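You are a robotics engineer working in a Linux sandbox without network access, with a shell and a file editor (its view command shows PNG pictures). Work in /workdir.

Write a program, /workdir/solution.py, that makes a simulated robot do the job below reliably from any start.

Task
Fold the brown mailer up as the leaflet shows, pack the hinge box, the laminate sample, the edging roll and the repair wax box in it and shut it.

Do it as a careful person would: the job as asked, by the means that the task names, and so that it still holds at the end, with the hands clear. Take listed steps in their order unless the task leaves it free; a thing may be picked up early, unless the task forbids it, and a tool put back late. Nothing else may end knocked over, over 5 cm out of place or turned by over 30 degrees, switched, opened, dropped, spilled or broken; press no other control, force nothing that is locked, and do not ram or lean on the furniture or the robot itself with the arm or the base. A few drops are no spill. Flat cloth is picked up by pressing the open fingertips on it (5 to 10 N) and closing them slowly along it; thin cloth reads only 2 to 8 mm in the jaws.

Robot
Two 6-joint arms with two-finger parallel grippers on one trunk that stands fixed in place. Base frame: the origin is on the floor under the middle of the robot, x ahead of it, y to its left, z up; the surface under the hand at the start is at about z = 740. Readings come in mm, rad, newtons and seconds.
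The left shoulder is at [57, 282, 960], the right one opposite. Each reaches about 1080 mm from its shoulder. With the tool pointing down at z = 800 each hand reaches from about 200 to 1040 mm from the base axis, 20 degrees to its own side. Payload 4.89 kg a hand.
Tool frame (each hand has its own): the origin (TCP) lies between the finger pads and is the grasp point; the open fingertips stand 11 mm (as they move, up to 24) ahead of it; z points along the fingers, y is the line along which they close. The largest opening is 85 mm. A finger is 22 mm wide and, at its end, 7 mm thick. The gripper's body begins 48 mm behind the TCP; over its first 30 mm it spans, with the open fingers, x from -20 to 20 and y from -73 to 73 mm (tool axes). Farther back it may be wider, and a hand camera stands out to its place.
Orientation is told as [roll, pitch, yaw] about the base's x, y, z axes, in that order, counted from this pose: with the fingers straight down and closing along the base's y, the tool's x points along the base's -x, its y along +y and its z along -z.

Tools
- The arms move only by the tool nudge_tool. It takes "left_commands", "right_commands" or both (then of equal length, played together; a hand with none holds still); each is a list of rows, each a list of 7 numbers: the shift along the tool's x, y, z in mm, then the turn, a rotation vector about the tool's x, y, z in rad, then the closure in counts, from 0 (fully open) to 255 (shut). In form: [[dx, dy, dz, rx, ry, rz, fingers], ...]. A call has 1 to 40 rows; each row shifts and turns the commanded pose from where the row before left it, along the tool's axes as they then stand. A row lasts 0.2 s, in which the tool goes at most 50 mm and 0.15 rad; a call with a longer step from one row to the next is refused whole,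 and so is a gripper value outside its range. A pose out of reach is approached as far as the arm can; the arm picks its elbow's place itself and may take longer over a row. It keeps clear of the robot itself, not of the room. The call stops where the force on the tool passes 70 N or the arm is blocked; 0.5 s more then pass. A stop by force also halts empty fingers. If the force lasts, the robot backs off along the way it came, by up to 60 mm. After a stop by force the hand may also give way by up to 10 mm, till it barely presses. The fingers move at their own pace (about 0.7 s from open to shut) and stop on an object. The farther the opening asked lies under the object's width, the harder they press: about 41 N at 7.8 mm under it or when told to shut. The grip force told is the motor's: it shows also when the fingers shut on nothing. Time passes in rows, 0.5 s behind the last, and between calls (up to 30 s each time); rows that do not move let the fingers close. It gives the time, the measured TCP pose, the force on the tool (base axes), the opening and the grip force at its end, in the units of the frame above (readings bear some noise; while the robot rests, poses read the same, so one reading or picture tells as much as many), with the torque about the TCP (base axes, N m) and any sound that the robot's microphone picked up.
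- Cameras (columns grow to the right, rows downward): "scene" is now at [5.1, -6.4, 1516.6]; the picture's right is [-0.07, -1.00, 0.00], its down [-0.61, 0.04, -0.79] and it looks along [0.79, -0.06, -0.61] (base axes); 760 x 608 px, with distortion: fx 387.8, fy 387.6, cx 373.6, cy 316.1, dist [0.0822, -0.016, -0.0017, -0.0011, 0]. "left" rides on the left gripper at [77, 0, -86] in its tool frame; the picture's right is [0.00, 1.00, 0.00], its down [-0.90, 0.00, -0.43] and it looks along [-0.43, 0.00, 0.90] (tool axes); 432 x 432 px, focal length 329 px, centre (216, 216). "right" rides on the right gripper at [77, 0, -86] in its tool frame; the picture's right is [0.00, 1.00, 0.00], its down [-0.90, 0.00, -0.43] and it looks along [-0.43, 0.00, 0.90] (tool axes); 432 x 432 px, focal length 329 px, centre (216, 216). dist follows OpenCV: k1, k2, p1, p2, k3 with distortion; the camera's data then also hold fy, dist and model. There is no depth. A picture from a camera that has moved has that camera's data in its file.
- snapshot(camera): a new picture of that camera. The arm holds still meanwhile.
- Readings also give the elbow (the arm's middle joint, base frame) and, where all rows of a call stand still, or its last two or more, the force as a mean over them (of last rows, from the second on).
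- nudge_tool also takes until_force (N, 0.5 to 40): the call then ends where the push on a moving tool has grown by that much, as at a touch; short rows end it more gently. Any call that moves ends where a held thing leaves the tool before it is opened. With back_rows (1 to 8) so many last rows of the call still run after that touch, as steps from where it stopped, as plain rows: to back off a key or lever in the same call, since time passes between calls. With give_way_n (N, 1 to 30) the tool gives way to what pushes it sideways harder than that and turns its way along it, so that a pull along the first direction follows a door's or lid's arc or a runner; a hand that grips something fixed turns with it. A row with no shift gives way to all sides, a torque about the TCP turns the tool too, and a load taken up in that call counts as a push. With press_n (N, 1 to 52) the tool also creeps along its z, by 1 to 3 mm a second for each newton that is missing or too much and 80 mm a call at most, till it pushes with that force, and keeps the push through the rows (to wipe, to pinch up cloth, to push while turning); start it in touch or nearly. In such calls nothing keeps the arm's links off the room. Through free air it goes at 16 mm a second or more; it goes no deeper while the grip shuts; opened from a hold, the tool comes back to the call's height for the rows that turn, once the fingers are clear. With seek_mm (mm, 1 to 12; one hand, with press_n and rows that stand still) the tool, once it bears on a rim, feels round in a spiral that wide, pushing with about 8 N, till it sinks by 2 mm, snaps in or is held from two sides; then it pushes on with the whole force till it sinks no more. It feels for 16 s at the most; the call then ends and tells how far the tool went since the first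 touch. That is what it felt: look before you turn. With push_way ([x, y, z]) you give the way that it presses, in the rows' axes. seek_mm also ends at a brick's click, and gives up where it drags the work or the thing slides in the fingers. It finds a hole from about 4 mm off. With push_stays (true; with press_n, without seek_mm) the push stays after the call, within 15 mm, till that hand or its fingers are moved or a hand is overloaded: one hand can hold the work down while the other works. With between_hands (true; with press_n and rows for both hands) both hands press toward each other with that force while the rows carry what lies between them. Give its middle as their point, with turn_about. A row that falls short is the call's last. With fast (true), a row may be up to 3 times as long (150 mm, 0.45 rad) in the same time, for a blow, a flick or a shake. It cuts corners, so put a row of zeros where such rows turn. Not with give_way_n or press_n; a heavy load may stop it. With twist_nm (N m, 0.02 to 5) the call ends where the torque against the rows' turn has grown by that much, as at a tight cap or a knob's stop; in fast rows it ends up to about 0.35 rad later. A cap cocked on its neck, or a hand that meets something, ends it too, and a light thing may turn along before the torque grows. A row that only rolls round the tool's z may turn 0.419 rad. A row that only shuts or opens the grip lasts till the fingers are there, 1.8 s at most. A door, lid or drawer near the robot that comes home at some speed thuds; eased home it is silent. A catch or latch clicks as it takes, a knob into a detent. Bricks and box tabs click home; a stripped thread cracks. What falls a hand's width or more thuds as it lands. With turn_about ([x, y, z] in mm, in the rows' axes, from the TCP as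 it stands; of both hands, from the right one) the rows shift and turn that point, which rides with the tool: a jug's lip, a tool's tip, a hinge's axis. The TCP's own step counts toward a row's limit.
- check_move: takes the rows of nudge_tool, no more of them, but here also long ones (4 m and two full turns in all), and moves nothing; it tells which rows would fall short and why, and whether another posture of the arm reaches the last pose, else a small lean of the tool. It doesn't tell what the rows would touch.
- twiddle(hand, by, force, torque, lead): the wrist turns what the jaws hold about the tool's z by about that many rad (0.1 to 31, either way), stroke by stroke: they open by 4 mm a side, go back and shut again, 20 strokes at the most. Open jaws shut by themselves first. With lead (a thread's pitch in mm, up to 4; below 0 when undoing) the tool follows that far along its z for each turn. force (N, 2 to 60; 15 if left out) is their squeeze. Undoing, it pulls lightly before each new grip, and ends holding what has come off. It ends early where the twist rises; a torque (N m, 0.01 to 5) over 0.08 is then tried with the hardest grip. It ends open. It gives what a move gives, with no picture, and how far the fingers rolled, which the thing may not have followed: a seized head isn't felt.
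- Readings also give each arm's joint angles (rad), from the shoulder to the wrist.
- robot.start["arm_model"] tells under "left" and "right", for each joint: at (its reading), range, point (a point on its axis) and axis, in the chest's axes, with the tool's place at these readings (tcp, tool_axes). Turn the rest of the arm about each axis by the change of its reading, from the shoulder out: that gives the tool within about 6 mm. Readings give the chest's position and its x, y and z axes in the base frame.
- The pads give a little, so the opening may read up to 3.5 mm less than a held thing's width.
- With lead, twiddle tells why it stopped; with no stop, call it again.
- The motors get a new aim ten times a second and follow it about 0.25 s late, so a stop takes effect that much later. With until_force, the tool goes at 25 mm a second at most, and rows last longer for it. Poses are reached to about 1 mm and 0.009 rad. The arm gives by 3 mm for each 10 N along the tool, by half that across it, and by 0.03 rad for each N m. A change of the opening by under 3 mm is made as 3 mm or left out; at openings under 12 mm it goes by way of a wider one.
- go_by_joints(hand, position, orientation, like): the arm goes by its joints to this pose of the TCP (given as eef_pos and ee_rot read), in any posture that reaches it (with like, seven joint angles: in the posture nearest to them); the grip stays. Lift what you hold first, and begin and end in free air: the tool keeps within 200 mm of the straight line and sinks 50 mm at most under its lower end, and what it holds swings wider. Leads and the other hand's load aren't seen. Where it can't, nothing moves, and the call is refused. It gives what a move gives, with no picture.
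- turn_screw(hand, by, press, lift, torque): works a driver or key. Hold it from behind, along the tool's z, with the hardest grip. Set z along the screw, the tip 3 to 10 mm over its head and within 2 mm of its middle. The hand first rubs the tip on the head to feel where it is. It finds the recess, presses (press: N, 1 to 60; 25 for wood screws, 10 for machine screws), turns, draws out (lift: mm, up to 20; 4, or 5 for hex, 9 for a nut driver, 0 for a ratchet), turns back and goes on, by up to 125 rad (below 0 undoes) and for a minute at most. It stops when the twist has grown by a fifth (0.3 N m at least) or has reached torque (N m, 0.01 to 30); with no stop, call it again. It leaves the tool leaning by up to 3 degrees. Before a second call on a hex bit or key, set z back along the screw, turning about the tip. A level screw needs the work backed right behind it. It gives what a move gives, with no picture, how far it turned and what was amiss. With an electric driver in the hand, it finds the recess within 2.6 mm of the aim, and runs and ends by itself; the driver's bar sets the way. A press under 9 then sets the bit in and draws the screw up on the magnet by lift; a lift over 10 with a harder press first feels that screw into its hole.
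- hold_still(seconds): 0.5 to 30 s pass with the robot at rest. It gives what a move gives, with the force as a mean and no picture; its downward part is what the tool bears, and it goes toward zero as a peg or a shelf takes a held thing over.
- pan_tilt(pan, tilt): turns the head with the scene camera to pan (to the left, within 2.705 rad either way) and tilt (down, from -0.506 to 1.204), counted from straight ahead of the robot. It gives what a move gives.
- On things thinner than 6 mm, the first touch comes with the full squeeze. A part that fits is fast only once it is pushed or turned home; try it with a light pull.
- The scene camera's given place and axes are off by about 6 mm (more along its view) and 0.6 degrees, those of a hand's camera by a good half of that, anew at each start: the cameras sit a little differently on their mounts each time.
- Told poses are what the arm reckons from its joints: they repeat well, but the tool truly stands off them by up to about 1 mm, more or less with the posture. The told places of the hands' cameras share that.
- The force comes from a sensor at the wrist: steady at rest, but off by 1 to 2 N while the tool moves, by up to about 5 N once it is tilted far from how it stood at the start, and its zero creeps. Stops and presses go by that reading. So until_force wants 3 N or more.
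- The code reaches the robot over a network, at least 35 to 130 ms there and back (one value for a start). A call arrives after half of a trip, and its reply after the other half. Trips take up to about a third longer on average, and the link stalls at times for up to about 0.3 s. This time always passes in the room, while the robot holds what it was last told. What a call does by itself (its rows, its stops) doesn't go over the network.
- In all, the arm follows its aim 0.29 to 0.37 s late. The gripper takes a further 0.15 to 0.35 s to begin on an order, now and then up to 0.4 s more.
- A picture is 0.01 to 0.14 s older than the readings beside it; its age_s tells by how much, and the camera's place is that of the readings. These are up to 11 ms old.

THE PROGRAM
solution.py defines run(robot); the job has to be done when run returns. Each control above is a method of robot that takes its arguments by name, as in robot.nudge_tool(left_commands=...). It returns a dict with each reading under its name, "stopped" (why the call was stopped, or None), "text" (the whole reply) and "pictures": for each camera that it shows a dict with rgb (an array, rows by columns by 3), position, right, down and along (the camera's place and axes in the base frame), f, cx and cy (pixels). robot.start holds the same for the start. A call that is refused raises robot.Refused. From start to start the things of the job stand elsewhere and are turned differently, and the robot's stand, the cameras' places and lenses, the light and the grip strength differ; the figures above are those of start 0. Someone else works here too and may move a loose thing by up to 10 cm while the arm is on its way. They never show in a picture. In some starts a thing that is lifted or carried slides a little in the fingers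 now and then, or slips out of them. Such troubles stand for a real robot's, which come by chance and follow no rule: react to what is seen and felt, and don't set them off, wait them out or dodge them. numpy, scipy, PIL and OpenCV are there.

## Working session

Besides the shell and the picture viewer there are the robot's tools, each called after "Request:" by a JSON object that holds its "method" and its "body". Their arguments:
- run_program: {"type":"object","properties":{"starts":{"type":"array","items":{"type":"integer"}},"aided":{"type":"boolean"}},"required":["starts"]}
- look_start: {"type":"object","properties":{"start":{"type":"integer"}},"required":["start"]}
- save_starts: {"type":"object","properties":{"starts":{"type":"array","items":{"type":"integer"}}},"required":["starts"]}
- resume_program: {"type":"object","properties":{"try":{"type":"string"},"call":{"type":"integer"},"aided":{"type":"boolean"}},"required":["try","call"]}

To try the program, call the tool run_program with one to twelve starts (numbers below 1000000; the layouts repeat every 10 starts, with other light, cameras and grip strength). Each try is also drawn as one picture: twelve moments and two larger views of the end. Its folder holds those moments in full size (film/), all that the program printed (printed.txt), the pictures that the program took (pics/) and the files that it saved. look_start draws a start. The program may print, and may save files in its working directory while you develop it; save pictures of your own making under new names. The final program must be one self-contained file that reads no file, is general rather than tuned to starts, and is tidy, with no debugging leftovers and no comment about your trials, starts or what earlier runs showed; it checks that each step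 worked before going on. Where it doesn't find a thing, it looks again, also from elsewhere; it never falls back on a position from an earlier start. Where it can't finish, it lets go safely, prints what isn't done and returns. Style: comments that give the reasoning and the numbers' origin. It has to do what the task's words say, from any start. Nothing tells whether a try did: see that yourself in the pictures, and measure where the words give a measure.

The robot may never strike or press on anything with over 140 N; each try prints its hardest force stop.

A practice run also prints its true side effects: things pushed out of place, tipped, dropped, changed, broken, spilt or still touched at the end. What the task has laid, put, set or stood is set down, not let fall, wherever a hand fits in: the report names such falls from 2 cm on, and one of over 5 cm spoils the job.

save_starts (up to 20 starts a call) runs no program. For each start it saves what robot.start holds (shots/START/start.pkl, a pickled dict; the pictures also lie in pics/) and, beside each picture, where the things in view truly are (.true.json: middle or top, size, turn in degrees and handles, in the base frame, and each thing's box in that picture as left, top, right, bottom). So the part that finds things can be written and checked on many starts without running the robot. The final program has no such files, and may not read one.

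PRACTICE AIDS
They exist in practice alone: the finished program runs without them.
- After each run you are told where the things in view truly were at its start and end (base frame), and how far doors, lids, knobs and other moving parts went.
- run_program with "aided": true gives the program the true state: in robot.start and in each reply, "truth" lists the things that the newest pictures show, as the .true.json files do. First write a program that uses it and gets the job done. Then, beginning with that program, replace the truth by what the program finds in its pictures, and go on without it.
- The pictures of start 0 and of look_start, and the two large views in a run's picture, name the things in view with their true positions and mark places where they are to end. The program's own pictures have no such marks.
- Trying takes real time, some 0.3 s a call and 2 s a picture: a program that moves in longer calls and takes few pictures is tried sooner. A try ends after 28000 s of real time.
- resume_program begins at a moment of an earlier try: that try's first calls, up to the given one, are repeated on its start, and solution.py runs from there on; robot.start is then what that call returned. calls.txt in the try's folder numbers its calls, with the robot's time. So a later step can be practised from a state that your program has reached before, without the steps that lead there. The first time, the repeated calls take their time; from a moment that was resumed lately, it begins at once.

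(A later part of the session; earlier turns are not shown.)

Request:
{"method": "run_program", "body": {"starts": [30,31,32,33,34,35,36,38,39,29], "aided": true}}

```text
start 30: the program ran to its end; ended at 776 s after 424 calls; force stops 0; side effects: none; picture: runs/059_start30/film.png
truly, at the start (base frame, mm): brown mailer middle [732.0, -31.0, 741.0], turned -113.0 degrees; hinge box middle [770.0, 417.0, 749.0], turned -20.0 degrees; brown mailer inside top [736.0, -32.0, 743.0], turned -113.0 degrees; laminate sample middle [858.0, -321.0, 749.0], turned 146.0 degrees; edging roll middle [678.0, -456.0, 749.0], turned -45.0 degrees; repair wax box middle [623.0, 159.0, 748.0], turned -150.0 degrees; brown mailer right inner wall middle [651.0, -218.0, 741.0], turned to 0.0 degrees (shut 90.0, open 0.0); brown mailer right wall top middle [665.0, -187.0, 741.0], turned to 0.0 degrees (shut 90.0, open 0.0); brown mailer left front ear middle [696.0, 124.0, 741.0], turned to -0.0 degrees (shut 90.0, open 0.0); brown mailer right front ear middle [595.0, -112.0, 741.0], turned to -0.0 degrees (shut 90.0, open 0.0); brown mailer right outer wall middle [679.0, -155.0, 741.0], turned to 0.0 degrees (shut 90.0, open 0.0); brown mailer left inner wall middle [813.0, 157.0, 741.0], turned to 0.0 degrees (shut 90.0, open 0.0); brown mailer left wall top middle [799.0, 125.0, 741.0], turned to 0.0 degrees (shut 90.0, open 0.0); brown mailer left outer wall middle [785.0, 93.0, 741.0], turned to 0.0 degrees (shut 90.0, open 0.0); brown mailer right back ear middle [768.0, -186.0, 741.0], turned to 0.0 degrees (shut 90.0, open 0.0); brown mailer front wall middle [645.0, 7.0, 741.0], turned to 0.0 degrees (shut 90.0, open 0.0)
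truly, at the end (base frame, mm): brown mailer middle [654.0, -30.0, 741.0], turned -89.0 degrees; hinge box middle [688.0, 12.0, 752.0], turned -89.0 degrees; brown mailer inside top [658.0, -30.0, 743.0], turned -89.0 degrees; laminate sample middle [691.0, -74.0, 752.0], turned -89.0 degrees; edging roll middle [633.0, -63.0, 752.0], turned -44.0 degrees; repair wax box middle [632.0, 19.0, 751.0], turned -88.0 degrees; brown mailer right wall top middle [655.0, -130.0, 804.0], turned to 92.1 degrees (shut 90.0, open 0.0); brown mailer left wall top middle [652.0, 70.0, 804.0], turned to 91.9 degrees (shut 90.0, open 0.0); brown mailer right outer wall middle [655.0, -133.0, 773.0], turned to 89.6 degrees (shut 90.0, open 0.0); brown mailer left outer wall middle [652.0, 74.0, 773.0], turned to 89.6 degrees (shut 90.0, open 0.0); brown mailer right inner wall middle [655.0, -126.0, 773.0], turned to 87.2 degrees (shut 90.0, open 0.0); brown mailer right lid wing middle [655.0, -120.0, 779.0], turned to 93.9 degrees (shut 90.0, open 0.0); brown mailer left lid wing middle [653.0, 61.0, 779.0], turned to 92.9 degrees (shut 90.0, open 0.0); brown mailer left inner wall middle [653.0, 67.0, 773.0], turned to 87.5 degrees (shut 90.0, open 0.0); brown mailer lid middle [654.0, -30.0, 802.0], turned to 91.3 degrees (shut 90.0, open 0.0); brown mailer tuck flap middle [592.0, -31.0, 772.0], turned to 88.3 degrees (shut 90.0, open 0.0)
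truly, parts that move: brown mailer right inner wall turns from 90 (shut) to 0 (open) degrees: 0 at the start, 0 to 106.4 on the way, 87.2 at the end; brown mailer right wall top turns from 90 (shut) to 0 (open) degrees: 0 at the start, 0 to 94.5 on the way, 92.1 at the end; brown mailer left front ear turns from 90 (shut) to 0 (open) degrees: -0 at the start, -78.9 to 159.6 on the way, 89.6 at the end; brown mailer right front ear turns from 90 (shut) to 0 (open) degrees: -0 at the start, -77.2 to 159.4 on the way, 89.6 at the end; brown mailer right outer wall turns from 90 (shut) to 0 (open) degrees: 0 at the start, 0 to 90.4 on the way, 89.6 at the end; brown mailer left inner wall turns from 90 (shut) to 0 (open) degrees: 0 at the start, 0 to 110.7 on the way, 87.5 at the end; brown mailer left wall top turns from 90 (shut) to 0 (open) degrees: 0 at the start, 0 to 94 on the way, 91.9 at the end; brown mailer left outer wall turns from 90 (shut) to 0 (open) degrees: 0 at the start, 0 to 90.5 on the way, 89.6 at the end
The repair wax box slipped out of the fingers.
done 776.3

start 31: the program ran to its end; ended at 763 s after 412 calls; force stops 0; side effects: none; picture: runs/059_start31/film.png
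truly, at the start (base frame, mm): brown mailer middle [753.0, -91.0, 741.0], turned -112.0 degrees; hinge box middle [892.0, 211.0, 749.0], turned 38.0 degrees; brown mailer inside top [757.0, -93.0, 743.0], turned -112.0 degrees; laminate sample middle [969.0, -405.0, 749.0], turned -93.0 degrees; edging roll middle [825.0, -462.0, 749.0], turned -170.0 degrees; repair wax box middle [750.0, 348.0, 748.0], turned 64.0 degrees; brown mailer right front ear middle [618.0, -176.0, 741.0], turned to -0.0 degrees (shut 90.0, open 0.0); brown mailer left front ear middle [714.0, 63.0, 741.0], turned to -0.0 degrees (shut 90.0, open 0.0); brown mailer right inner wall middle [678.0, -281.0, 741.0], turned to 0.0 degrees (shut 90.0, open 0.0); brown mailer right wall top middle [690.0, -249.0, 741.0], turned to 0.0 degrees (shut 90.0, open 0.0); brown mailer front wall middle [665.0, -56.0, 741.0], turned to 0.0 degrees (shut 90.0, open 0.0); brown mailer right outer wall middle [703.0, -217.0, 741.0], turned to 0.0 degrees (shut 90.0, open 0.0); brown mailer left outer wall middle [804.0, 34.0, 741.0], turned to 0.0 degrees (shut 90.0, open 0.0); brown mailer left wall top middle [817.0, 66.0, 741.0], turned to 0.0 degrees (shut 90.0, open 0.0); brown mailer left inner wall middle [829.0, 98.0, 741.0], turned to 0.0 degrees (shut 90.0, open 0.0); brown mailer right back ear middle [793.0, -246.0, 741.0], turned to 0.0 degrees (shut 90.0, open 0.0)
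truly, at the end (base frame, mm): brown mailer middle [706.0, -77.0, 741.0], turned -90.0 degrees; hinge box middle [742.0, -35.0, 752.0], turned -91.0 degrees; brown mailer inside top [710.0, -77.0, 743.0], turned -90.0 degrees; laminate sample middle [741.0, -123.0, 752.0], turned -90.0 degrees; edging roll middle [685.0, -110.0, 752.0], turned -171.0 degrees; repair wax box middle [686.0, -30.0, 751.0], turned 90.0 degrees; brown mailer right wall top middle [705.0, -177.0, 804.0], turned to 91.7 degrees (shut 90.0, open 0.0); brown mailer left wall top middle [706.0, 23.0, 804.0], turned to 91.7 degrees (shut 90.0, open 0.0); brown mailer right outer wall middle [705.0, -180.0, 773.0], turned to 89.6 degrees (shut 90.0, open 0.0); brown mailer left outer wall middle [706.0, 27.0, 773.0], turned to 89.6 degrees (shut 90.0, open 0.0); brown mailer right lid wing middle [705.0, -168.0, 779.0], turned to 92.9 degrees (shut 90.0, open 0.0); brown mailer left lid wing middle [707.0, 14.0, 779.0], turned to 92.6 degrees (shut 90.0, open 0.0); brown mailer right inner wall middle [705.0, -173.0, 773.0], turned to 87.6 degrees (shut 90.0, open 0.0); brown mailer left inner wall middle [706.0, 20.0, 773.0], turned to 87.6 degrees (shut 90.0, open 0.0); brown mailer lid middle [706.0, -77.0, 802.0], turned to 91.2 degrees (shut 90.0, open 0.0); brown mailer tuck flap middle [644.0, -76.0, 772.0], turned to 88.4 degrees (shut 90.0, open 0.0)
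truly, parts that move: brown mailer right front ear turns from 90 (shut) to 0 (open) degrees: -0 at the start, -77.3 to 159.2 on the way, 89.6 at the end; brown mailer left front ear turns from 90 (shut) to 0 (open) degrees: -0 at the start, -78.9 to 158.9 on the way, 89.6 at the end; brown mailer right inner wall turns from 90 (shut) to 0 (open) degrees: 0 at the start, 0 to 105.4 on the way, 87.6 at the end; brown mailer right wall top turns from 90 (shut) to 0 (open) degrees: 0 at the start, 0 to 94 on the way, 91.7 at the end; brown mailer front wall turns from 90 (shut) to 0 (open) degrees: 0 at the start, -2 to 161.8 on the way, 89.4 at the end; brown mailer right outer wall turns from 90 (shut) to 0 (open) degrees: 0 at the start, 0 to 90.4 on the way, 89.6 at the end; brown mailer left outer wall turns from 90 (shut) to 0 (open) degrees: 0 at the start, 0 to 90.5 on the way, 89.6 at the end; brown mailer left wall top turns from 90 (shut) to 0 (open) degrees: 0 at the start, 0 to 93.9 on the way, 91.7 at the end
done 762.7

start 32: the program ran to its end; ended at 786 s after 441 calls; force stops 0; side effects: none; picture: runs/059_start32/film.png
truly, at the start (base frame, mm): brown mailer middle [762.0, -21.0, 741.0], turned -123.0 degrees; hinge box middle [907.0, 308.0, 749.0], turned -68.0 degrees; brown mailer inside top [766.0, -23.0, 743.0], turned -123.0 degrees; laminate sample middle [806.0, -443.0, 749.0], turned -57.0 degrees; edging roll middle [721.0, -332.0, 749.0], turned -97.0 degrees; repair wax box middle [638.0, 191.0, 748.0], turned 31.0 degrees; brown mailer right inner wall middle [650.0, -191.0, 741.0], turned to 0.0 degrees (shut 90.0, open 0.0); brown mailer right wall top middle [669.0, -162.0, 741.0], turned to 0.0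 degrees (shut 90.0, open 0.0); brown mailer right back ear middle [770.0, -180.0, 741.0], turned to 0.0 degrees (shut 90.0, open 0.0); brown mailer right outer wall middle [688.0, -133.0, 741.0], turned to 0.0 degrees (shut 90.0, open 0.0); brown mailer front wall middle [683.0, 32.0, 741.0], turned to 0.0 degrees (shut 90.0, open 0.0); brown mailer left front ear middle [754.0, 139.0, 741.0], turned to -0.0 degrees (shut 90.0, open 0.0); brown mailer right lid wing middle [858.0, -222.0, 741.0], turned to 0.0 degrees (shut 90.0, open 0.0); brown mailer right front ear middle [613.0, -76.0, 741.0], turned to -0.0 degrees (shut 90.0, open 0.0); brown mailer back wall middle [842.0, -73.0, 741.0], turned to -0.0 degrees (shut 90.0, open 0.0)
truly, at the end (base frame, mm): brown mailer middle [656.0, -26.0, 741.0], turned -89.0 degrees; hinge box middle [690.0, 15.0, 752.0], turned -89.0 degrees; brown mailer inside top [660.0, -26.0, 743.0], turned -89.0 degrees; laminate sample middle [694.0, -72.0, 752.0], turned 91.0 degrees; edging roll middle [633.0, -59.0, 752.0], turned -97.0 degrees; repair wax box middle [637.0, 20.0, 751.0], turned 92.0 degrees; brown mailer right wall top middle [657.0, -126.0, 804.0], turned to 91.6 degrees (shut 90.0, open 0.0); brown mailer left wall top middle [654.0, 74.0, 805.0], turned to 90.3 degrees (shut 90.0, open 0.0); brown mailer right outer wall middle [657.0, -130.0, 773.0], turned to 89.6 degrees (shut 90.0, open 0.0); brown mailer left outer wall middle [654.0, 78.0, 773.0], turned to 89.6 degrees (shut 90.0, open 0.0); brown mailer right lid wing middle [657.0, -117.0, 779.0], turned to 93.1 degrees (shut 90.0, open 0.0); brown mailer left lid wing middle [655.0, 65.0, 779.0], turned to 92.2 degrees (shut 90.0, open 0.0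); brown mailer right inner wall middle [657.0, -122.0, 773.0], turned to 87.7 degrees (shut 90.0, open 0.0); brown mailer left inner wall middle [655.0, 70.0, 773.0], turned to 89.1 degrees (shut 90.0, open 0.0); brown mailer lid middle [656.0, -26.0, 802.0], turned to 91.0 degrees (shut 90.0, open 0.0); brown mailer tuck flap middle [594.0, -27.0, 772.0], turned to 88.6 degrees (shut 90.0, open 0.0)
truly, parts that move: brown mailer right inner wall turns from 90 (shut) to 0 (open) degrees: 0 at the start, 0 to 109.2 on the way, 87.7 at the end; brown mailer right wall top turns from 90 (shut) to 0 (open) degrees: 0 at the start, 0 to 94.1 on the way, 91.6 at the end; brown mailer right back ear turns from 90 (shut) to 0 (open) degrees: 0 at the start, -78.9 to 160.3 on the way, 89.6 at the end; brown mailer right outer wall turns from 90 (shut) to 0 (open) degrees: 0 at the start, 0 to 90.4 on the way, 89.6 at the end; brown mailer front wall turns from 90 (shut) to 0 (open) degrees: 0 at the start, -1.8 to 161.7 on the way, 89.3 at the end; brown mailer left front ear turns from 90 (shut) to 0 (open) degrees: -0 at the start, -78.9 to 159.2 on the way, 89.6 at the end; brown mailer right lid wing turns from 90 (shut) to 0 (open) degrees: 0 at the start, -16.5 to 162.6 on the way, 93.1 at the end; brown mailer right front ear turns from 90 (shut) to 0 (open) degrees: -0 at the start, -76 to 157.2 on the way, 89.6 at the end
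done 785.5

start 33: the program ran to its end; ended at 884 s after 523 calls; force stops 0; side effects: none; picture: runs/059_start33/film.png
truly, at the start (base frame, mm): brown mailer middle [749.0, -76.0, 741.0], turned -103.0 degrees; hinge box middle [742.0, 239.0, 749.0], turned -61.0 degrees; brown mailer inside top [753.0, -77.0, 743.0], turned -103.0 degrees; laminate sample middle [735.0, -385.0, 749.0], turned -33.0 degrees; edging roll middle [958.0, -440.0, 749.0], turned 101.0 degrees; repair wax box middle [966.0, 193.0, 748.0], turned 21.0 degrees; brown mailer right front ear middle [627.0, -180.0, 741.0], turned to -0.0 degrees (shut 90.0, open 0.0); brown mailer right inner wall middle [702.0, -275.0, 741.0], turned to 0.0 degrees (shut 90.0, open 0.0); brown mailer right wall top middle [710.0, -242.0, 741.0], turned to 0.0 degrees (shut 90.0, open 0.0); brown mailer right outer wall middle [718.0, -208.0, 741.0], turned to 0.0 degrees (shut 90.0, open 0.0); brown mailer left inner wall middle [796.0, 122.0, 741.0], turned to 0.0 degrees (shut 90.0, open 0.0); brown mailer front wall middle [656.0, -54.0, 741.0], turned to 0.0 degrees (shut 90.0, open 0.0); brown mailer left front ear middle [687.0, 71.0, 741.0], turned to -0.0 degrees (shut 90.0, open 0.0); brown mailer left wall top middle [788.0, 89.0, 741.0], turned to 0.0 degrees (shut 90.0, open 0.0); brown mailer right back ear middle [811.0, -223.0, 741.0], turned to 0.0 degrees (shut 90.0, open 0.0); brown mailer left outer wall middle [780.0, 55.0, 741.0], turned to 0.0 degrees (shut 90.0, open 0.0)
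truly, at the end (base frame, mm): brown mailer middle [705.0, -81.0, 741.0], turned -87.0 degrees; hinge box middle [740.0, -33.0, 752.0], turned -87.0 degrees; brown mailer inside top [709.0, -80.0, 743.0], turned -87.0 degrees; laminate sample middle [744.0, -125.0, 752.0], turned 94.0 degrees; edging roll middle [684.0, -114.0, 752.0], turned 108.0 degrees; repair wax box middle [678.0, -30.0, 751.0], turned 93.0 degrees; brown mailer left wall top middle [699.0, 19.0, 804.0], turned to 91.6 degrees (shut 90.0, open 0.0); brown mailer right wall top middle [710.0, -181.0, 804.0], turned to 92.7 degrees (shut 90.0, open 0.0); brown mailer left outer wall middle [699.0, 23.0, 773.0], turned to 89.6 degrees (shut 90.0, open 0.0); brown mailer left lid wing middle [700.0, 10.0, 780.0], turned to 94.0 degrees (shut 90.0, open 0.0); brown mailer right outer wall middle [710.0, -184.0, 773.0], turned to 89.6 degrees (shut 90.0, open 0.0); brown mailer left inner wall middle [699.0, 16.0, 773.0], turned to 87.8 degrees (shut 90.0, open 0.0); brown mailer right lid wing middle [710.0, -172.0, 780.0], turned to 90.3 degrees (shut 90.0, open 0.0); brown mailer right inner wall middle [710.0, -177.0, 773.0], turned to 86.7 degrees (shut 90.0, open 0.0); brown mailer lid middle [706.0, -81.0, 803.0], turned to 90.5 degrees (shut 90.0, open 0.0); brown mailer tuck flap middle [644.0, -84.0, 774.0], turned to 89.1 degrees (shut 90.0, open 0.0)
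truly, parts that move: brown mailer right front ear turns from 90 (shut) to 0 (open) degrees: -0 at the start, -77.4 to 158.7 on the way, 89.6 at the end; brown mailer right inner wall turns from 90 (shut) to 0 (open) degrees: 0 at the start, 0 to 109.6 on the way, 86.7 at the end; brown mailer right wall top turns from 90 (shut) to 0 (open) degrees: 0 at the start, 0 to 95.6 on the way, 92.7 at the end; brown mailer right outer wall turns from 90 (shut) to 0 (open) degrees: 0 at the start, 0 to 90.4 on the way, 89.6 at the end; brown mailer left inner wall turns from 90 (shut) to 0 (open) degrees: 0 at the start, 0 to 112.9 on the way, 87.8 at the end; brown mailer front wall turns from 90 (shut) to 0 (open) degrees: 0 at the start, -1.9 to 161.8 on the way, 89.8 at the end; brown mailer left front ear turns from 90 (shut) to 0 (open) degrees: -0 at the start, -78.9 to 158.9 on the way, 89.6 at the end; brown mailer left wall top turns from 90 (shut) to 0 (open) degrees: 0 at the start, 0 to 93.9 on the way, 91.6 at the end
Trying again: the panel "lid" stands at only 48 degrees.
Trying again: the panel "lid" stands at only 82 degrees.
done 883.8

start 34: the program ran to its end; ended at 810 s after 433 calls; force stops 0; side effects: none; picture: runs/059_start34/film.png
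truly, at the start (base frame, mm): brown mailer middle [745.0, 28.0, 741.0], turned -101.0 degrees; hinge box middle [750.0, 361.0, 749.0], turned -165.0 degrees; brown mailer inside top [749.0, 28.0, 743.0], turned -101.0 degrees; laminate sample middle [797.0, -330.0, 749.0], turned -84.0 degrees; edging roll middle [701.0, -380.0, 749.0], turned 41.0 degrees; repair wax box middle [930.0, 274.0, 748.0], turned 171.0 degrees; brown mailer left front ear middle [678.0, 173.0, 741.0], turned to -0.0 degrees (shut 90.0, open 0.0); brown mailer right inner wall middle [706.0, -172.0, 741.0], turned to 0.0 degrees (shut 90.0, open 0.0); brown mailer left inner wall middle [784.0, 229.0, 741.0], turned to 0.0 degrees (shut 90.0, open 0.0); brown mailer left wall top middle [778.0, 195.0, 741.0], turned to 0.0 degrees (shut 90.0, open 0.0); brown mailer left outer wall middle [771.0, 161.0, 741.0], turned to 0.0 degrees (shut 90.0, open 0.0); brown mailer right wall top middle [713.0, -138.0, 741.0], turned to 0.0 degrees (shut 90.0, open 0.0); brown mailer right outer wall middle [719.0, -104.0, 741.0], turned to 0.0 degrees (shut 90.0, open 0.0); brown mailer front wall middle [652.0, 47.0, 741.0], turned to 0.0 degrees (shut 90.0, open 0.0); brown mailer right front ear middle [628.0, -80.0, 741.0], turned to -0.0 degrees (shut 90.0, open 0.0); brown mailer left back ear middle [862.0, 137.0, 741.0], turned to 0.0 degrees (shut 90.0, open 0.0)
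truly, at the end (base frame, mm): brown mailer middle [705.0, 24.0, 741.0], turned -90.0 degrees; brown mailer left wall top middle [704.0, 124.0, 804.0], turned to 91.8 degrees (shut 90.0, open 0.0); brown mailer right wall top middle [705.0, -77.0, 804.0], turned to 91.7 degrees (shut 90.0, open 0.0); brown mailer left outer wall middle [704.0, 127.0, 773.0], turned to 89.6 degrees (shut 90.0, open 0.0); brown mailer right outer wall middle [705.0, -80.0, 773.0], turned to 89.6 degrees (shut 90.0, open 0.0); brown mailer left lid wing middle [705.0, 114.0, 779.0], turned to 93.4 degrees (shut 90.0, open 0.0); brown mailer left inner wall middle [704.0, 120.0, 773.0], turned to 87.6 degrees (shut 90.0, open 0.0); brown mailer right lid wing middle [706.0, -68.0, 779.0], turned to 91.4 degrees (shut 90.0, open 0.0); brown mailer right inner wall middle [705.0, -73.0, 773.0], turned to 87.7 degrees (shut 90.0, open 0.0); brown mailer lid middle [705.0, 24.0, 802.0], turned to 91.2 degrees (shut 90.0, open 0.0); brown mailer tuck flap middle [644.0, 23.0, 772.0], turned to 88.4 degrees (shut 90.0, open 0.0); brown mailer front wall middle [641.0, 23.0, 773.0], turned to 89.5 degrees (shut 90.0, open 0.0); brown mailer back wall middle [768.0, 24.0, 773.0], turned to 90.9 degrees (shut 90.0, open 0.0); leaflet middle [1100.0, 406.0, 873.0], turned -88.0 degrees
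truly, parts that move: brown mailer left front ear turns from 90 (shut) to 0 (open) degrees: -0 at the start, -78.9 to 159.4 on the way, 89.6 at the end; brown mailer right inner wall turns from 90 (shut) to 0 (open) degrees: 0 at the start, 0 to 110 on the way, 87.7 at the end; brown mailer left inner wall turns from 90 (shut) to 0 (open) degrees: 0 at the start, 0 to 110.6 on the way, 87.6 at the end; brown mailer left wall top turns from 90 (shut) to 0 (open) degrees: 0 at the start, 0 to 94 on the way, 91.8 at the end; brown mailer left outer wall turns from 90 (shut) to 0 (open) degrees: 0 at the start, 0 to 90.4 on the way, 89.6 at the end; brown mailer right wall top turns from 90 (shut) to 0 (open) degrees: 0 at the start, 0 to 94.5 on the way, 91.7 at the end; brown mailer right outer wall turns from 90 (shut) to 0 (open) degrees: 0 at the start, 0 to 90.4 on the way, 89.6 at the end; brown mailer front wall turns from 90 (shut) to 0 (open) degrees: 0 at the start, -1.9 to 161.7 on the way, 89.5 at the end
The laminate sample slipped out of the fingers.
done 809.6

start 35: the program ran to its end; ended at 720 s after 393 calls; force stops 0; side effects: none; picture: runs/059_start35/film.png
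truly, at the start (base frame, mm): brown mailer middle [734.0, -28.0, 741.0], turned -91.0 degrees; hinge box middle [767.0, 327.0, 749.0], turned 34.0 degrees; brown mailer inside top [738.0, -28.0, 743.0], turned -91.0 degrees; laminate sample middle [781.0, -321.0, 749.0], turned -92.0 degrees; edging roll middle [647.0, -285.0, 749.0], turned 45.0 degrees; repair wax box middle [648.0, 302.0, 748.0], turned -20.0 degrees; brown mailer right inner wall middle [731.0, -232.0, 741.0], turned to 0.0 degrees (shut 90.0, open 0.0); brown mailer right front ear middle [638.0, -156.0, 741.0], turned to -0.0 degrees (shut 90.0, open 0.0); brown mailer left front ear middle [641.0, 102.0, 741.0], turned to -0.0 degrees (shut 90.0, open 0.0); brown mailer right wall top middle [732.0, -198.0, 741.0], turned to 0.0 degrees (shut 90.0, open 0.0); brown mailer left inner wall middle [736.0, 176.0, 741.0], turned to 0.0 degrees (shut 90.0, open 0.0); brown mailer left wall top middle [736.0, 142.0, 741.0], turned to 0.0 degrees (shut 90.0, open 0.0); brown mailer left outer wall middle [735.0, 107.0, 741.0], turned to 0.0 degrees (shut 90.0, open 0.0); brown mailer right outer wall middle [732.0, -163.0, 741.0], turned to 0.0 degrees (shut 90.0, open 0.0); brown mailer front wall middle [638.0, -27.0, 741.0], turned to 0.0 degrees (shut 90.0, open 0.0); brown mailer left back ear middle [829.0, 99.0, 741.0], turned to 0.0 degrees (shut 90.0, open 0.0)
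truly, at the end (base frame, mm): brown mailer left wall top middle [650.0, 115.0, 804.0], turned to 92.4 degrees (shut 90.0, open 0.0); brown mailer right wall top middle [659.0, -85.0, 804.0], turned to 91.8 degrees (shut 90.0, open 0.0); brown mailer left outer wall middle [650.0, 119.0, 773.0], turned to 89.6 degrees (shut 90.0, open 0.0); brown mailer right outer wall middle [659.0, -88.0, 773.0], turned to 89.6 degrees (shut 90.0, open 0.0); brown mailer left lid wing middle [651.0, 106.0, 779.0], turned to 93.1 degrees (shut 90.0, open 0.0); brown mailer left inner wall middle [650.0, 111.0, 773.0], turned to 87.0 degrees (shut 90.0, open 0.0); brown mailer right lid wing middle [659.0, -76.0, 779.0], turned to 92.2 degrees (shut 90.0, open 0.0); brown mailer right inner wall middle [659.0, -81.0, 773.0], turned to 87.6 degrees (shut 90.0, open 0.0); brown mailer lid middle [655.0, 15.0, 802.0], turned to 91.5 degrees (shut 90.0, open 0.0); brown mailer tuck flap middle [593.0, 12.0, 772.0], turned to 88.1 degrees (shut 90.0, open 0.0); brown mailer front wall middle [590.0, 12.0, 773.0], turned to 89.2 degrees (shut 90.0, open 0.0); brown mailer back wall middle [718.0, 18.0, 773.0], turned to 90.7 degrees (shut 90.0, open 0.0); leaflet middle [1052.0, 395.0, 873.0], turned -91.0 degrees
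truly, parts that move: brown mailer right inner wall turns from 90 (shut) to 0 (open) degrees: 0 at the start, 0 to 109.4 on the way, 87.6 at the end; brown mailer right front ear turns from 90 (shut) to 0 (open) degrees: -0 at the start, -76.4 to 159.7 on the way, 89.6 at the end; brown mailer left front ear turns from 90 (shut) to 0 (open) degrees: -0 at the start, -78.9 to 160.1 on the way, 89.6 at the end; brown mailer right wall top turns from 90 (shut) to 0 (open) degrees: 0 at the start, 0 to 94.1 on the way, 91.8 at the end; brown mailer left inner wall turns from 90 (shut) to 0 (open) degrees: 0 at the start, 0 to 113.7 on the way, 87 at the end; brown mailer left wall top turns from 90 (shut) to 0 (open) degrees: 0 at the start, 0 to 94.1 on the way, 92.4 at the end; brown mailer left outer wall turns from 90 (shut) to 0 (open) degrees: 0 at the start, 0 to 90.4 on the way, 89.6 at the end; brown mailer right outer wall turns from 90 (shut) to 0 (open) degrees: 0 at the start, 0 to 90.4 on the way, 89.6 at the end
done 720.2

start 36: the program ran to its end; ended at 811 s after 424 calls; force stops 0; side effects: none; picture: runs/059_start36/film.png
truly, at the start (base frame, mm): brown mailer middle [717.0, 27.0, 741.0], turned -103.0 degrees; hinge box middle [700.0, 378.0, 749.0], turned 67.0 degrees; brown mailer inside top [721.0, 26.0, 743.0], turned -103.0 degrees; laminate sample middle [778.0, -335.0, 749.0], turned 136.0 degrees; edging roll middle [846.0, -241.0, 749.0], turned 57.0 degrees; repair wax box middle [884.0, 230.0, 748.0], turned 13.0 degrees; brown mailer left front ear middle [655.0, 173.0, 741.0], turned to -0.0 degrees (shut 90.0, open 0.0); brown mailer left inner wall middle [764.0, 225.0, 741.0], turned to 0.0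 degrees (shut 90.0, open 0.0); brown mailer left wall top middle [756.0, 192.0, 741.0], turned to 0.0 degrees (shut 90.0, open 0.0); brown mailer left outer wall middle [748.0, 158.0, 741.0], turned to 0.0 degrees (shut 90.0, open 0.0); brown mailer right inner wall middle [670.0, -172.0, 741.0], turned to 0.0 degrees (shut 90.0, open 0.0); brown mailer front wall middle [624.0, 49.0, 741.0], turned to 0.0 degrees (shut 90.0, open 0.0); brown mailer right wall top middle [678.0, -139.0, 741.0], turned to 0.0 degrees (shut 90.0, open 0.0); brown mailer left back ear middle [838.0, 130.0, 741.0], turned to 0.0 degrees (shut 90.0, open 0.0); brown mailer right outer wall middle [686.0, -105.0, 741.0], turned to 0.0 degrees (shut 90.0, open 0.0); brown mailer right back ear middle [779.0, -120.0, 741.0], turned to 0.0 degrees (shut 90.0, open 0.0)
truly, at the end (base frame, mm): brown mailer middle [654.0, 28.0, 741.0], turned -90.0 degrees; brown mailer left wall top middle [653.0, 128.0, 804.0], turned to 91.6 degrees (shut 90.0, open 0.0); brown mailer right wall top middle [654.0, -72.0, 804.0], turned to 92.5 degrees (shut 90.0, open 0.0); brown mailer right outer wall middle [655.0, -76.0, 773.0], turned to 89.6 degrees (shut 90.0, open 0.0); brown mailer left outer wall middle [653.0, 131.0, 773.0], turned to 89.6 degrees (shut 90.0, open 0.0); brown mailer right lid wing middle [655.0, -63.0, 779.0], turned to 92.1 degrees (shut 90.0, open 0.0); brown mailer left lid wing middle [654.0, 119.0, 779.0], turned to 92.9 degrees (shut 90.0, open 0.0); brown mailer left inner wall middle [653.0, 124.0, 773.0], turned to 87.8 degrees (shut 90.0, open 0.0); brown mailer right inner wall middle [654.0, -69.0, 773.0], turned to 86.8 degrees (shut 90.0, open 0.0); brown mailer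 lid middle [655.0, 28.0, 802.0], turned to 91.2 degrees (shut 90.0, open 0.0); brown mailer tuck flap middle [593.0, 27.0, 772.0], turned to 88.4 degrees (shut 90.0, open 0.0); brown mailer front wall middle [590.0, 27.0, 773.0], turned to 89.3 degrees (shut 90.0, open 0.0); brown mailer back wall middle [717.0, 28.0, 773.0], turned to 90.9 degrees (shut 90.0, open 0.0); leaflet middle [1053.0, 398.0, 873.0], turned -91.0 degrees
truly, parts that move: brown mailer left front ear turns from 90 (shut) to 0 (open) degrees: -0 at the start, -78.9 to 158.4 on the way, 89.6 at the end; brown mailer left inner wall turns from 90 (shut) to 0 (open) degrees: 0 at the start, 0 to 109.2 on the way, 87.8 at the end; brown mailer left wall top turns from 90 (shut) to 0 (open) degrees: 0 at the start, 0 to 93.9 on the way, 91.6 at the end; brown mailer left outer wall turns from 90 (shut) to 0 (open) degrees: 0 at the start, 0 to 90.4 on the way, 89.6 at the end; brown mailer right inner wall turns from 90 (shut) to 0 (open) degrees: 0 at the start, 0 to 108.2 on the way, 86.8 at the end; brown mailer front wall turns from 90 (shut) to 0 (open) degrees: 0 at the start, -2.1 to 161.7 on the way, 89.3 at the end; brown mailer right wall top turns from 90 (shut) to 0 (open) degrees: 0 at the start, 0 to 93.9 on the way, 92.5 at the end; brown mailer left back ear turns from 90 (shut) to 0 (open) degrees: 0 at the start, -78.4 to 156.9 on the way, 89.6 at the end
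done 810.6

start 38: the program ran to its end; ended at 753 s after 441 calls; force stops 0; side effects: none; picture: runs/059_start38/film.png
truly, at the start (base frame, mm): brown mailer middle [877.0, -80.0, 741.0], turned 132.0 degrees; hinge box middle [694.0, 195.0, 749.0], turned 69.0 degrees; brown mailer inside top [874.0, -83.0, 743.0], turned 132.0 degrees; laminate sample middle [847.0, -392.0, 749.0], turned -133.0 degrees; edging roll middle [740.0, -442.0, 749.0], turned 10.0 degrees; repair wax box middle [801.0, 174.0, 748.0], turned 15.0 degrees; brown mailer tuck flap middle [667.0, -266.0, 741.0], turned to -0.0 degrees (shut 90.0, open 0.0); brown mailer right inner wall middle [741.0, 73.0, 741.0], turned to 0.0 degrees (shut 90.0, open 0.0); brown mailer right wall top middle [764.0, 47.0, 741.0], turned to 0.0 degrees (shut 90.0, open 0.0); brown mailer lid middle [735.0, -206.0, 741.0], turned to 0.0 degrees (shut 90.0, open 0.0); brown mailer right outer wall middle [787.0, 21.0, 741.0], turned to 0.0 degrees (shut 90.0, open 0.0); brown mailer right lid wing middle [657.0, -120.0, 741.0], turned to 0.0 degrees (shut 90.0, open 0.0); brown mailer right back ear middle [721.0, -46.0, 741.0], turned to 0.0 degrees (shut 90.0, open 0.0); brown mailer right front ear middle [862.0, 78.0, 741.0], turned to -0.0 degrees (shut 90.0, open 0.0); brown mailer left lid wing middle [810.0, -293.0, 741.0], turned to 0.0 degrees (shut 90.0, open 0.0); brown mailer back wall middle [805.0, -144.0, 741.0], turned to -0.0 degrees (shut 90.0, open 0.0)
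truly, at the end (base frame, mm): brown mailer middle [655.0, -82.0, 741.0], turned -90.0 degrees; hinge box middle [690.0, -42.0, 752.0], turned -90.0 degrees; brown mailer inside top [659.0, -82.0, 743.0], turned -90.0 degrees; laminate sample middle [637.0, -414.0, 749.0], turned -132.0 degrees; edging roll middle [740.0, -442.0, 749.0], turned 10.0 degrees; repair wax box middle [636.0, -37.0, 751.0], turned 91.0 degrees; brown mailer left wall top middle [655.0, 18.0, 804.0], turned to 93.1 degrees (shut 90.0, open 0.0); brown mailer left lid wing middle [748.0, 33.0, 862.0], turned to 1.3 degrees (shut 90.0, open 0.0); brown mailer left outer wall middle [655.0, 21.0, 773.0], turned to 89.6 degrees (shut 90.0, open 0.0); brown mailer left front ear middle [620.0, 18.0, 771.0], turned to 89.6 degrees (shut 90.0, open 0.0); brown mailer left inner wall middle [655.0, 14.0, 773.0], turned to 86.3 degrees (shut 90.0, open 0.0); brown mailer lid middle [747.0, -83.0, 861.0], turned to -25.4 degrees (shut 90.0, open 0.0); brown mailer tuck flap middle [786.0, -83.0, 942.0], turned to 0.0 degrees (shut 90.0, open 0.0); brown mailer front wall middle [591.0, -82.0, 773.0], turned to 90.6 degrees (shut 90.0, open 0.0); brown mailer back wall middle [719.0, -83.0, 773.0], turned to 89.4 degrees (shut 90.0, open 0.0); brown mailer right wall top middle [654.0, -182.0, 804.0], turned to 92.7 degrees (shut 90.0, open 0.0)
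truly, parts that move: brown mailer tuck flap turns from 90 (shut) to 0 (open) degrees: -0 at the start, -0 to -0 on the way, 0 at the end; brown mailer right inner wall turns from 90 (shut) to 0 (open) degrees: 0 at the start, 0 to 110.3 on the way, 86.6 at the end; brown mailer right wall top turns from 90 (shut) to 0 (open) degrees: 0 at the start, 0 to 94.1 on the way, 92.7 at the end; brown mailer lid turns from 90 (shut) to 0 (open) degrees: 0 at the start, -52.5 to 5.7 on the way, -25.4 at the end; brown mailer right outer wall turns from 90 (shut) to 0 (open) degrees: 0 at the start, 0 to 90.5 on the way, 89.6 at the end; brown mailer right lid wing turns from 90 (shut) to 0 (open) degrees: 0 at the start, -22.7 to 54.3 on the way, -3.9 at the end; brown mailer right back ear turns from 90 (shut) to 0 (open) degrees: 0 at the start, -78.9 to 155.8 on the way, 89.6 at the end; brown mailer right front ear turns from 90 (shut) to 0 (open) degrees: -0 at the start, -73.7 to 156.5 on the way, 89.6 at the end
TROUBLE p3 the laminate sample could not be gripped

start 39: the program ran to its end; ended at 904 s after 522 calls; force stops 0; side effects: none; picture: runs/059_start39/film.png
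truly, at the start (base frame, mm): brown mailer middle [774.0, -227.0, 741.0], turned 7.0 degrees; hinge box middle [718.0, 123.0, 749.0], turned -128.0 degrees; brown mailer inside top [773.0, -223.0, 743.0], turned 7.0 degrees; laminate sample middle [825.0, -482.0, 749.0], turned 9.0 degrees; edging roll middle [711.0, -457.0, 749.0], turned -171.0 degrees; repair wax box middle [764.0, 251.0, 748.0], turned 131.0 degrees; brown mailer left front ear middle [658.0, -337.0, 741.0], turned to -0.0 degrees (shut 90.0, open 0.0); brown mailer left inner wall middle [571.0, -253.0, 741.0], turned to -0.0 degrees (shut 90.0, open 0.0); brown mailer left wall top middle [605.0, -249.0, 741.0], turned to -0.0 degrees (shut 90.0, open 0.0); brown mailer left outer wall middle [640.0, -244.0, 741.0], turned to -0.0 degrees (shut 90.0, open 0.0); brown mailer left lid wing middle [634.0, -53.0, 741.0], turned to 0.0 degrees (shut 90.0, open 0.0); brown mailer tuck flap middle [738.0, 50.0, 741.0], turned to -0.0 degrees (shut 90.0, open 0.0); brown mailer front wall middle [786.0, -322.0, 741.0], turned to 0.0 degrees (shut 90.0, open 0.0); brown mailer left back ear middle [634.0, -150.0, 741.0], turned to 0.0 degrees (shut 90.0, open 0.0); brown mailer lid middle [749.0, -39.0, 741.0], turned to 0.0 degrees (shut 90.0, open 0.0); brown mailer back wall middle [761.0, -132.0, 741.0], turned to -0.0 degrees (shut 90.0, open 0.0)
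truly, at the end (base frame, mm): brown mailer middle [658.0, -130.0, 741.0], turned -88.0 degrees; hinge box middle [692.0, -86.0, 752.0], turned 92.0 degrees; brown mailer inside top [662.0, -130.0, 743.0], turned -88.0 degrees; laminate sample middle [696.0, -178.0, 752.0], turned 93.0 degrees; edging roll middle [637.0, -165.0, 752.0], turned -161.0 degrees; repair wax box middle [636.0, -84.0, 751.0], turned 94.0 degrees; brown mailer left wall top middle [654.0, -30.0, 804.0], turned to 91.3 degrees (shut 90.0, open 0.0); brown mailer right wall top middle [662.0, -230.0, 804.0], turned to 91.6 degrees (shut 90.0, open 0.0); brown mailer left outer wall middle [654.0, -27.0, 773.0], turned to 89.6 degrees (shut 90.0, open 0.0); brown mailer right outer wall middle [662.0, -234.0, 773.0], turned to 89.6 degrees (shut 90.0, open 0.0); brown mailer left lid wing middle [655.0, -39.0, 779.0], turned to 91.9 degrees (shut 90.0, open 0.0); brown mailer right lid wing middle [662.0, -221.0, 779.0], turned to 93.2 degrees (shut 90.0, open 0.0); brown mailer right inner wall middle [662.0, -226.0, 773.0], turned to 87.7 degrees (shut 90.0, open 0.0); brown mailer lid middle [659.0, -130.0, 802.0], turned to 91.4 degrees (shut 90.0, open 0.0); brown mailer tuck flap middle [597.0, -133.0, 772.0], turned to 88.1 degrees (shut 90.0, open 0.0); brown mailer front wall middle [594.0, -133.0, 773.0], turned to 89.5 degrees (shut 90.0, open 0.0)
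truly, parts that move: brown mailer left front ear turns from 90 (shut) to 0 (open) degrees: -0 at the start, -78.9 to 159.3 on the way, 89.6 at the end; brown mailer left inner wall turns from 90 (shut) to 0 (open) degrees: -0 at the start, -0 to 110.8 on the way, 88 at the end; brown mailer left wall top turns from 90 (shut) to 0 (open) degrees: -0 at the start, -0 to 93.9 on the way, 91.3 at the end; brown mailer left outer wall turns from 90 (shut) to 0 (open) degrees: -0 at the start, -0 to 90.4 on the way, 89.6 at the end; brown mailer left lid wing turns from 90 (shut) to 0 (open) degrees: 0 at the start, 0 to 158.6 on the way, 91.9 at the end; brown mailer tuck flap turns from 90 (shut) to 0 (open) degrees: -0 at the start, -0 to 111.4 on the way, 88.1 at the end; brown mailer front wall turns from 90 (shut) to 0 (open) degrees: 0 at the start, -1.8 to 161.9 on the way, 89.5 at the end; brown mailer left back ear turns from 90 (shut) to 0 (open) degrees: 0 at the start, -78.9 to 153.7 on the way, 88.4 at the end
The hinge box slipped out of the fingers.
The edging roll slipped out of the fingers.
done 903.7

start 29: the program ran to its end; ended at 932 s after 506 calls; force stops 0; side effects: none; picture: runs/059_start29/film.png
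truly, at the start (base frame, mm): brown mailer middle [774.0, -227.0, 741.0], turned 7.0 degrees; hinge box middle [718.0, 123.0, 749.0], turned -128.0 degrees; brown mailer inside top [773.0, -223.0, 743.0], turned 7.0 degrees; laminate sample middle [825.0, -482.0, 749.0], turned 9.0 degrees; edging roll middle [711.0, -457.0, 749.0], turned -171.0 degrees; repair wax box middle [764.0, 251.0, 748.0], turned 131.0 degrees; brown mailer left lid wing middle [634.0, -53.0, 741.0], turned to 0.0 degrees (shut 90.0, open 0.0); brown mailer tuck flap middle [738.0, 50.0, 741.0], turned to -0.0 degrees (shut 90.0, open 0.0); brown mailer left front ear middle [658.0, -337.0, 741.0], turned to -0.0 degrees (shut 90.0, open 0.0); brown mailer left inner wall middle [571.0, -253.0, 741.0], turned to -0.0 degrees (shut 90.0, open 0.0); brown mailer lid middle [749.0, -39.0, 741.0], turned to 0.0 degrees (shut 90.0, open 0.0); brown mailer left wall top middle [605.0, -249.0, 741.0], turned to -0.0 degrees (shut 90.0, open 0.0); brown mailer left outer wall middle [640.0, -244.0, 741.0], turned to -0.0 degrees (shut 90.0, open 0.0); brown mailer left back ear middle [634.0, -150.0, 741.0], turned to 0.0 degrees (shut 90.0, open 0.0); brown mailer front wall middle [786.0, -322.0, 741.0], turned to 0.0 degrees (shut 90.0, open 0.0); brown mailer back wall middle [761.0, -132.0, 741.0], turned to -0.0 degrees (shut 90.0, open 0.0)
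truly, at the end (base frame, mm): brown mailer middle [658.0, -135.0, 741.0], turned -86.0 degrees; hinge box middle [691.0, -92.0, 752.0], turned 94.0 degrees; brown mailer inside top [662.0, -135.0, 743.0], turned -86.0 degrees; laminate sample middle [695.0, -177.0, 752.0], turned 94.0 degrees; edging roll middle [639.0, -170.0, 752.0], turned -167.0 degrees; repair wax box middle [634.0, -90.0, 751.0], turned 95.0 degrees; brown mailer left wall top middle [651.0, -35.0, 804.0], turned to 92.2 degrees (shut 90.0, open 0.0); brown mailer right wall top middle [666.0, -235.0, 804.0], turned to 91.5 degrees (shut 90.0, open 0.0); brown mailer left outer wall middle [651.0, -32.0, 773.0], turned to 89.6 degrees (shut 90.0, open 0.0); brown mailer left lid wing middle [653.0, -45.0, 779.0], turned to 93.2 degrees (shut 90.0, open 0.0); brown mailer right outer wall middle [666.0, -238.0, 773.0], turned to 89.6 degrees (shut 90.0, open 0.0); brown mailer left inner wall middle [652.0, -39.0, 773.0], turned to 87.2 degrees (shut 90.0, open 0.0); brown mailer right lid wing middle [666.0, -226.0, 779.0], turned to 92.9 degrees (shut 90.0, open 0.0); brown mailer right inner wall middle [665.0, -231.0, 773.0], turned to 87.8 degrees (shut 90.0, open 0.0); brown mailer lid middle [660.0, -135.0, 803.0], turned to 91.5 degrees (shut 90.0, open 0.0); brown mailer tuck flap middle [598.0, -140.0, 773.0], turned to 88.0 degrees (shut 90.0, open 0.0)
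truly, parts that move: brown mailer left lid wing turns from 90 (shut) to 0 (open) degrees: 0 at the start, 0 to 160.7 on the way, 93.2 at the end; brown mailer tuck flap turns from 90 (shut) to 0 (open) degrees: -0 at the start, -0 to 111.3 on the way, 88 at the end; brown mailer left front ear turns from 90 (shut) to 0 (open) degrees: -0 at the start, -78.9 to 159.2 on the way, 89.6 at the end; brown mailer left inner wall turns from 90 (shut) to 0 (open) degrees: -0 at the start, -0 to 115.1 on the way, 87.2 at the end; brown mailer lid turns from 90 (shut) to 0 (open) degrees: 0 at the start, -52.7 to 91.5 on the way, 91.5 at the end; brown mailer left wall top turns from 90 (shut) to 0 (open) degrees: -0 at the start, -0 to 94 on the way, 92.2 at the end; brown mailer left outer wall turns from 90 (shut) to 0 (open) degrees: -0 at the start, -0 to 90.4 on the way, 89.6 at the end; brown mailer left back ear turns from 90 (shut) to 0 (open) degrees: 0 at the start, -78.9 to 157.4 on the way, 89.5 at the end
Trying again: the panel "lid" stands at only 46 degrees.
done 931.9
```

```bash
cd /workdir && sed -n '/#### step p3/,$p' runs/059_start38/log.txt | sed -E 's/ \| .*//' | cut -c1-170 | head -60; grep "locate_blank" runs/059_start38/log.txt | tail -1 | cut -c1-100
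```

```text
#### step p3 after call 396
397 hold_rim:1343 L[-114,-13,99]F[-1,0,0] R[109,-14,64]F[0,0,11]
398 hold_rim:1344 L[-109,-14,80]F[0,0,0] R[109,-14,64]F[1,0,11]
399 hold_rim:1345 L[-109,-14,65]F[-2,-1,9] R[109,-14,64]F[1,1,11]
400 leave_rim:1355 L[-108,-14,65]F[-2,-1,10] R[109,-14,69]F[0,0,-1]
401 leave_rim:1355 L[-108,-14,65]F[-1,-1,10] R[110,-13,83]F[0,0,-1]
402 leave_rim:1356 L[-108,-14,65]F[-1,-1,10] R[169,-24,114]F[0,0,0]
403 stand_by:1127 L[-109,-14,65]F[-1,-2,10] R[219,-10,160]F[0,0,1]
404 put_in:1449 L[-109,-14,65]F[-1,-1,10] R[269,-12,122]F[0,1,1]
405 grasp:826 check every row is in reach
406 take:843 L[-109,-14,65]F[-1,-1,10] R[331,-17,161]F[0,0,0]
407 ## spot lamin lamin [330, -17, 9] err [-0.0, -2.8] 0.3 tilt 0 misfit 1.3 
408 grasp:826 check every row is in reach
409 take:841 L[-109,-14,65]F[-1,-2,10] R[333,-17,56]F[0,0,0]
410 ## spot lamin None
411 take:846 L[-109,-14,65]F[-1,-1,9] R[332,-17,161]F[0,0,0]
413 grasp:826 check every row is in reach
414 take:843 L[-109,-14,65]F[-1,-1,10] R[332,-17,161]F[0,0,0]
415 ## spot lamin lamin [330, -17, 9] err [-0.8, -2.8] 0.3 tilt 0 misfit 1.1 
416 grasp:826 check every row is in reach
417 take:841 L[-109,-14,65]F[-1,-1,10] R[332,-18,56]F[0,0,0]
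418 ## spot lamin None
419 take:846 L[-109,-14,65]F[-1,-1,10] R[333,-18,161]F[0,0,0]
421 grasp:826 check every row is in reach
422 take:843 L[-109,-14,65]F[-1,-1,10] R[332,-17,161]F[1,0,0]
423 ## spot lamin lamin [330, -17, 9] err [-0.8, -2.9] 0.1 tilt 0 misfit 1.1 
424 grasp:826 check every row is in reach
425 take:841 L[-109,-14,65]F[-1,-1,10] R[333,-17,57]F[1,0,1]
426 ## spot lamin None
427 take:846 L[-109,-14,65]F[-1,-1,10] R[332,-18,161]F[0,0,0]
429 grasp:826 check every row is in reach
430 take:843 L[-109,-14,65]F[-1,-1,10] R[332,-17,161]F[0,0,0]
431 ## spot lamin lamin [330, -17, 9] err [-0.4, -3.0] 0.1 tilt 0 misfit 1.2 
432 grasp:826 check every row is in reach
433 take:841 L[-109,-14,65]F[-1,-1,10] R[333,-17,56]F[0,1,1]
434 ## spot lamin None
435 take:846 L[-109,-14,65]F[-1,0,10] R[333,-17,161]F[0,0,0]
Traceback (most recent call last):
  File "solution.py", line 1831, in run
    f()
    ~^^
  File "solution.py", line 1696, in <lambda>
    return lambda: self.pack(next(name for name in pair
                   ~~~~~~~~~^^^^^^^^^^^^^^^^^^^^^^^^^^^
  File "solution.py", line 1488, in pack
    if self.free_fallen(s, name) or not self.put_in(s, name):
                                        ~~~~~~~~~~~^^^^^^^^^
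  File "solution.py", line 1450, in put_in
    if not self.take(s, name, lambda it: self.grasp(s, it, [PACK_AXIS[name]], [0])):
           ~~~~~~~~~^^^^^^^^^^^^^^^^^^^^^^^^^^^^^^^^^^^^^^^^^^^^^^^^^^^^^^^^^^^^^^^
  File "solution.py", line 859, in take
    raise Trouble(f'the {name} could not be gripped')
<run_path>.Trouble: the laminate sample could not be gripped

437 let_go:1689 L[-109,-14,65]F[-1,-1,10] R[333,-17,161]F[0,0,0]
438 let_go:1690 L[-109,-14,65]F[-1,-1,10] R[332,-16,166]F[1,0,1]
439 let_go:1690 L[-109,-14,65]F[-1,-1,10] R[332,-17,193]F[0,0,-1]
440 let_go:1690 L[-108,-13,69]F[-1,0,-1]
194 t=303 ## locate_blank table [575.7, -85.5] frame err [-0.3, 1.6] -0.3 at [-3.1, -1.1] -0.2
```

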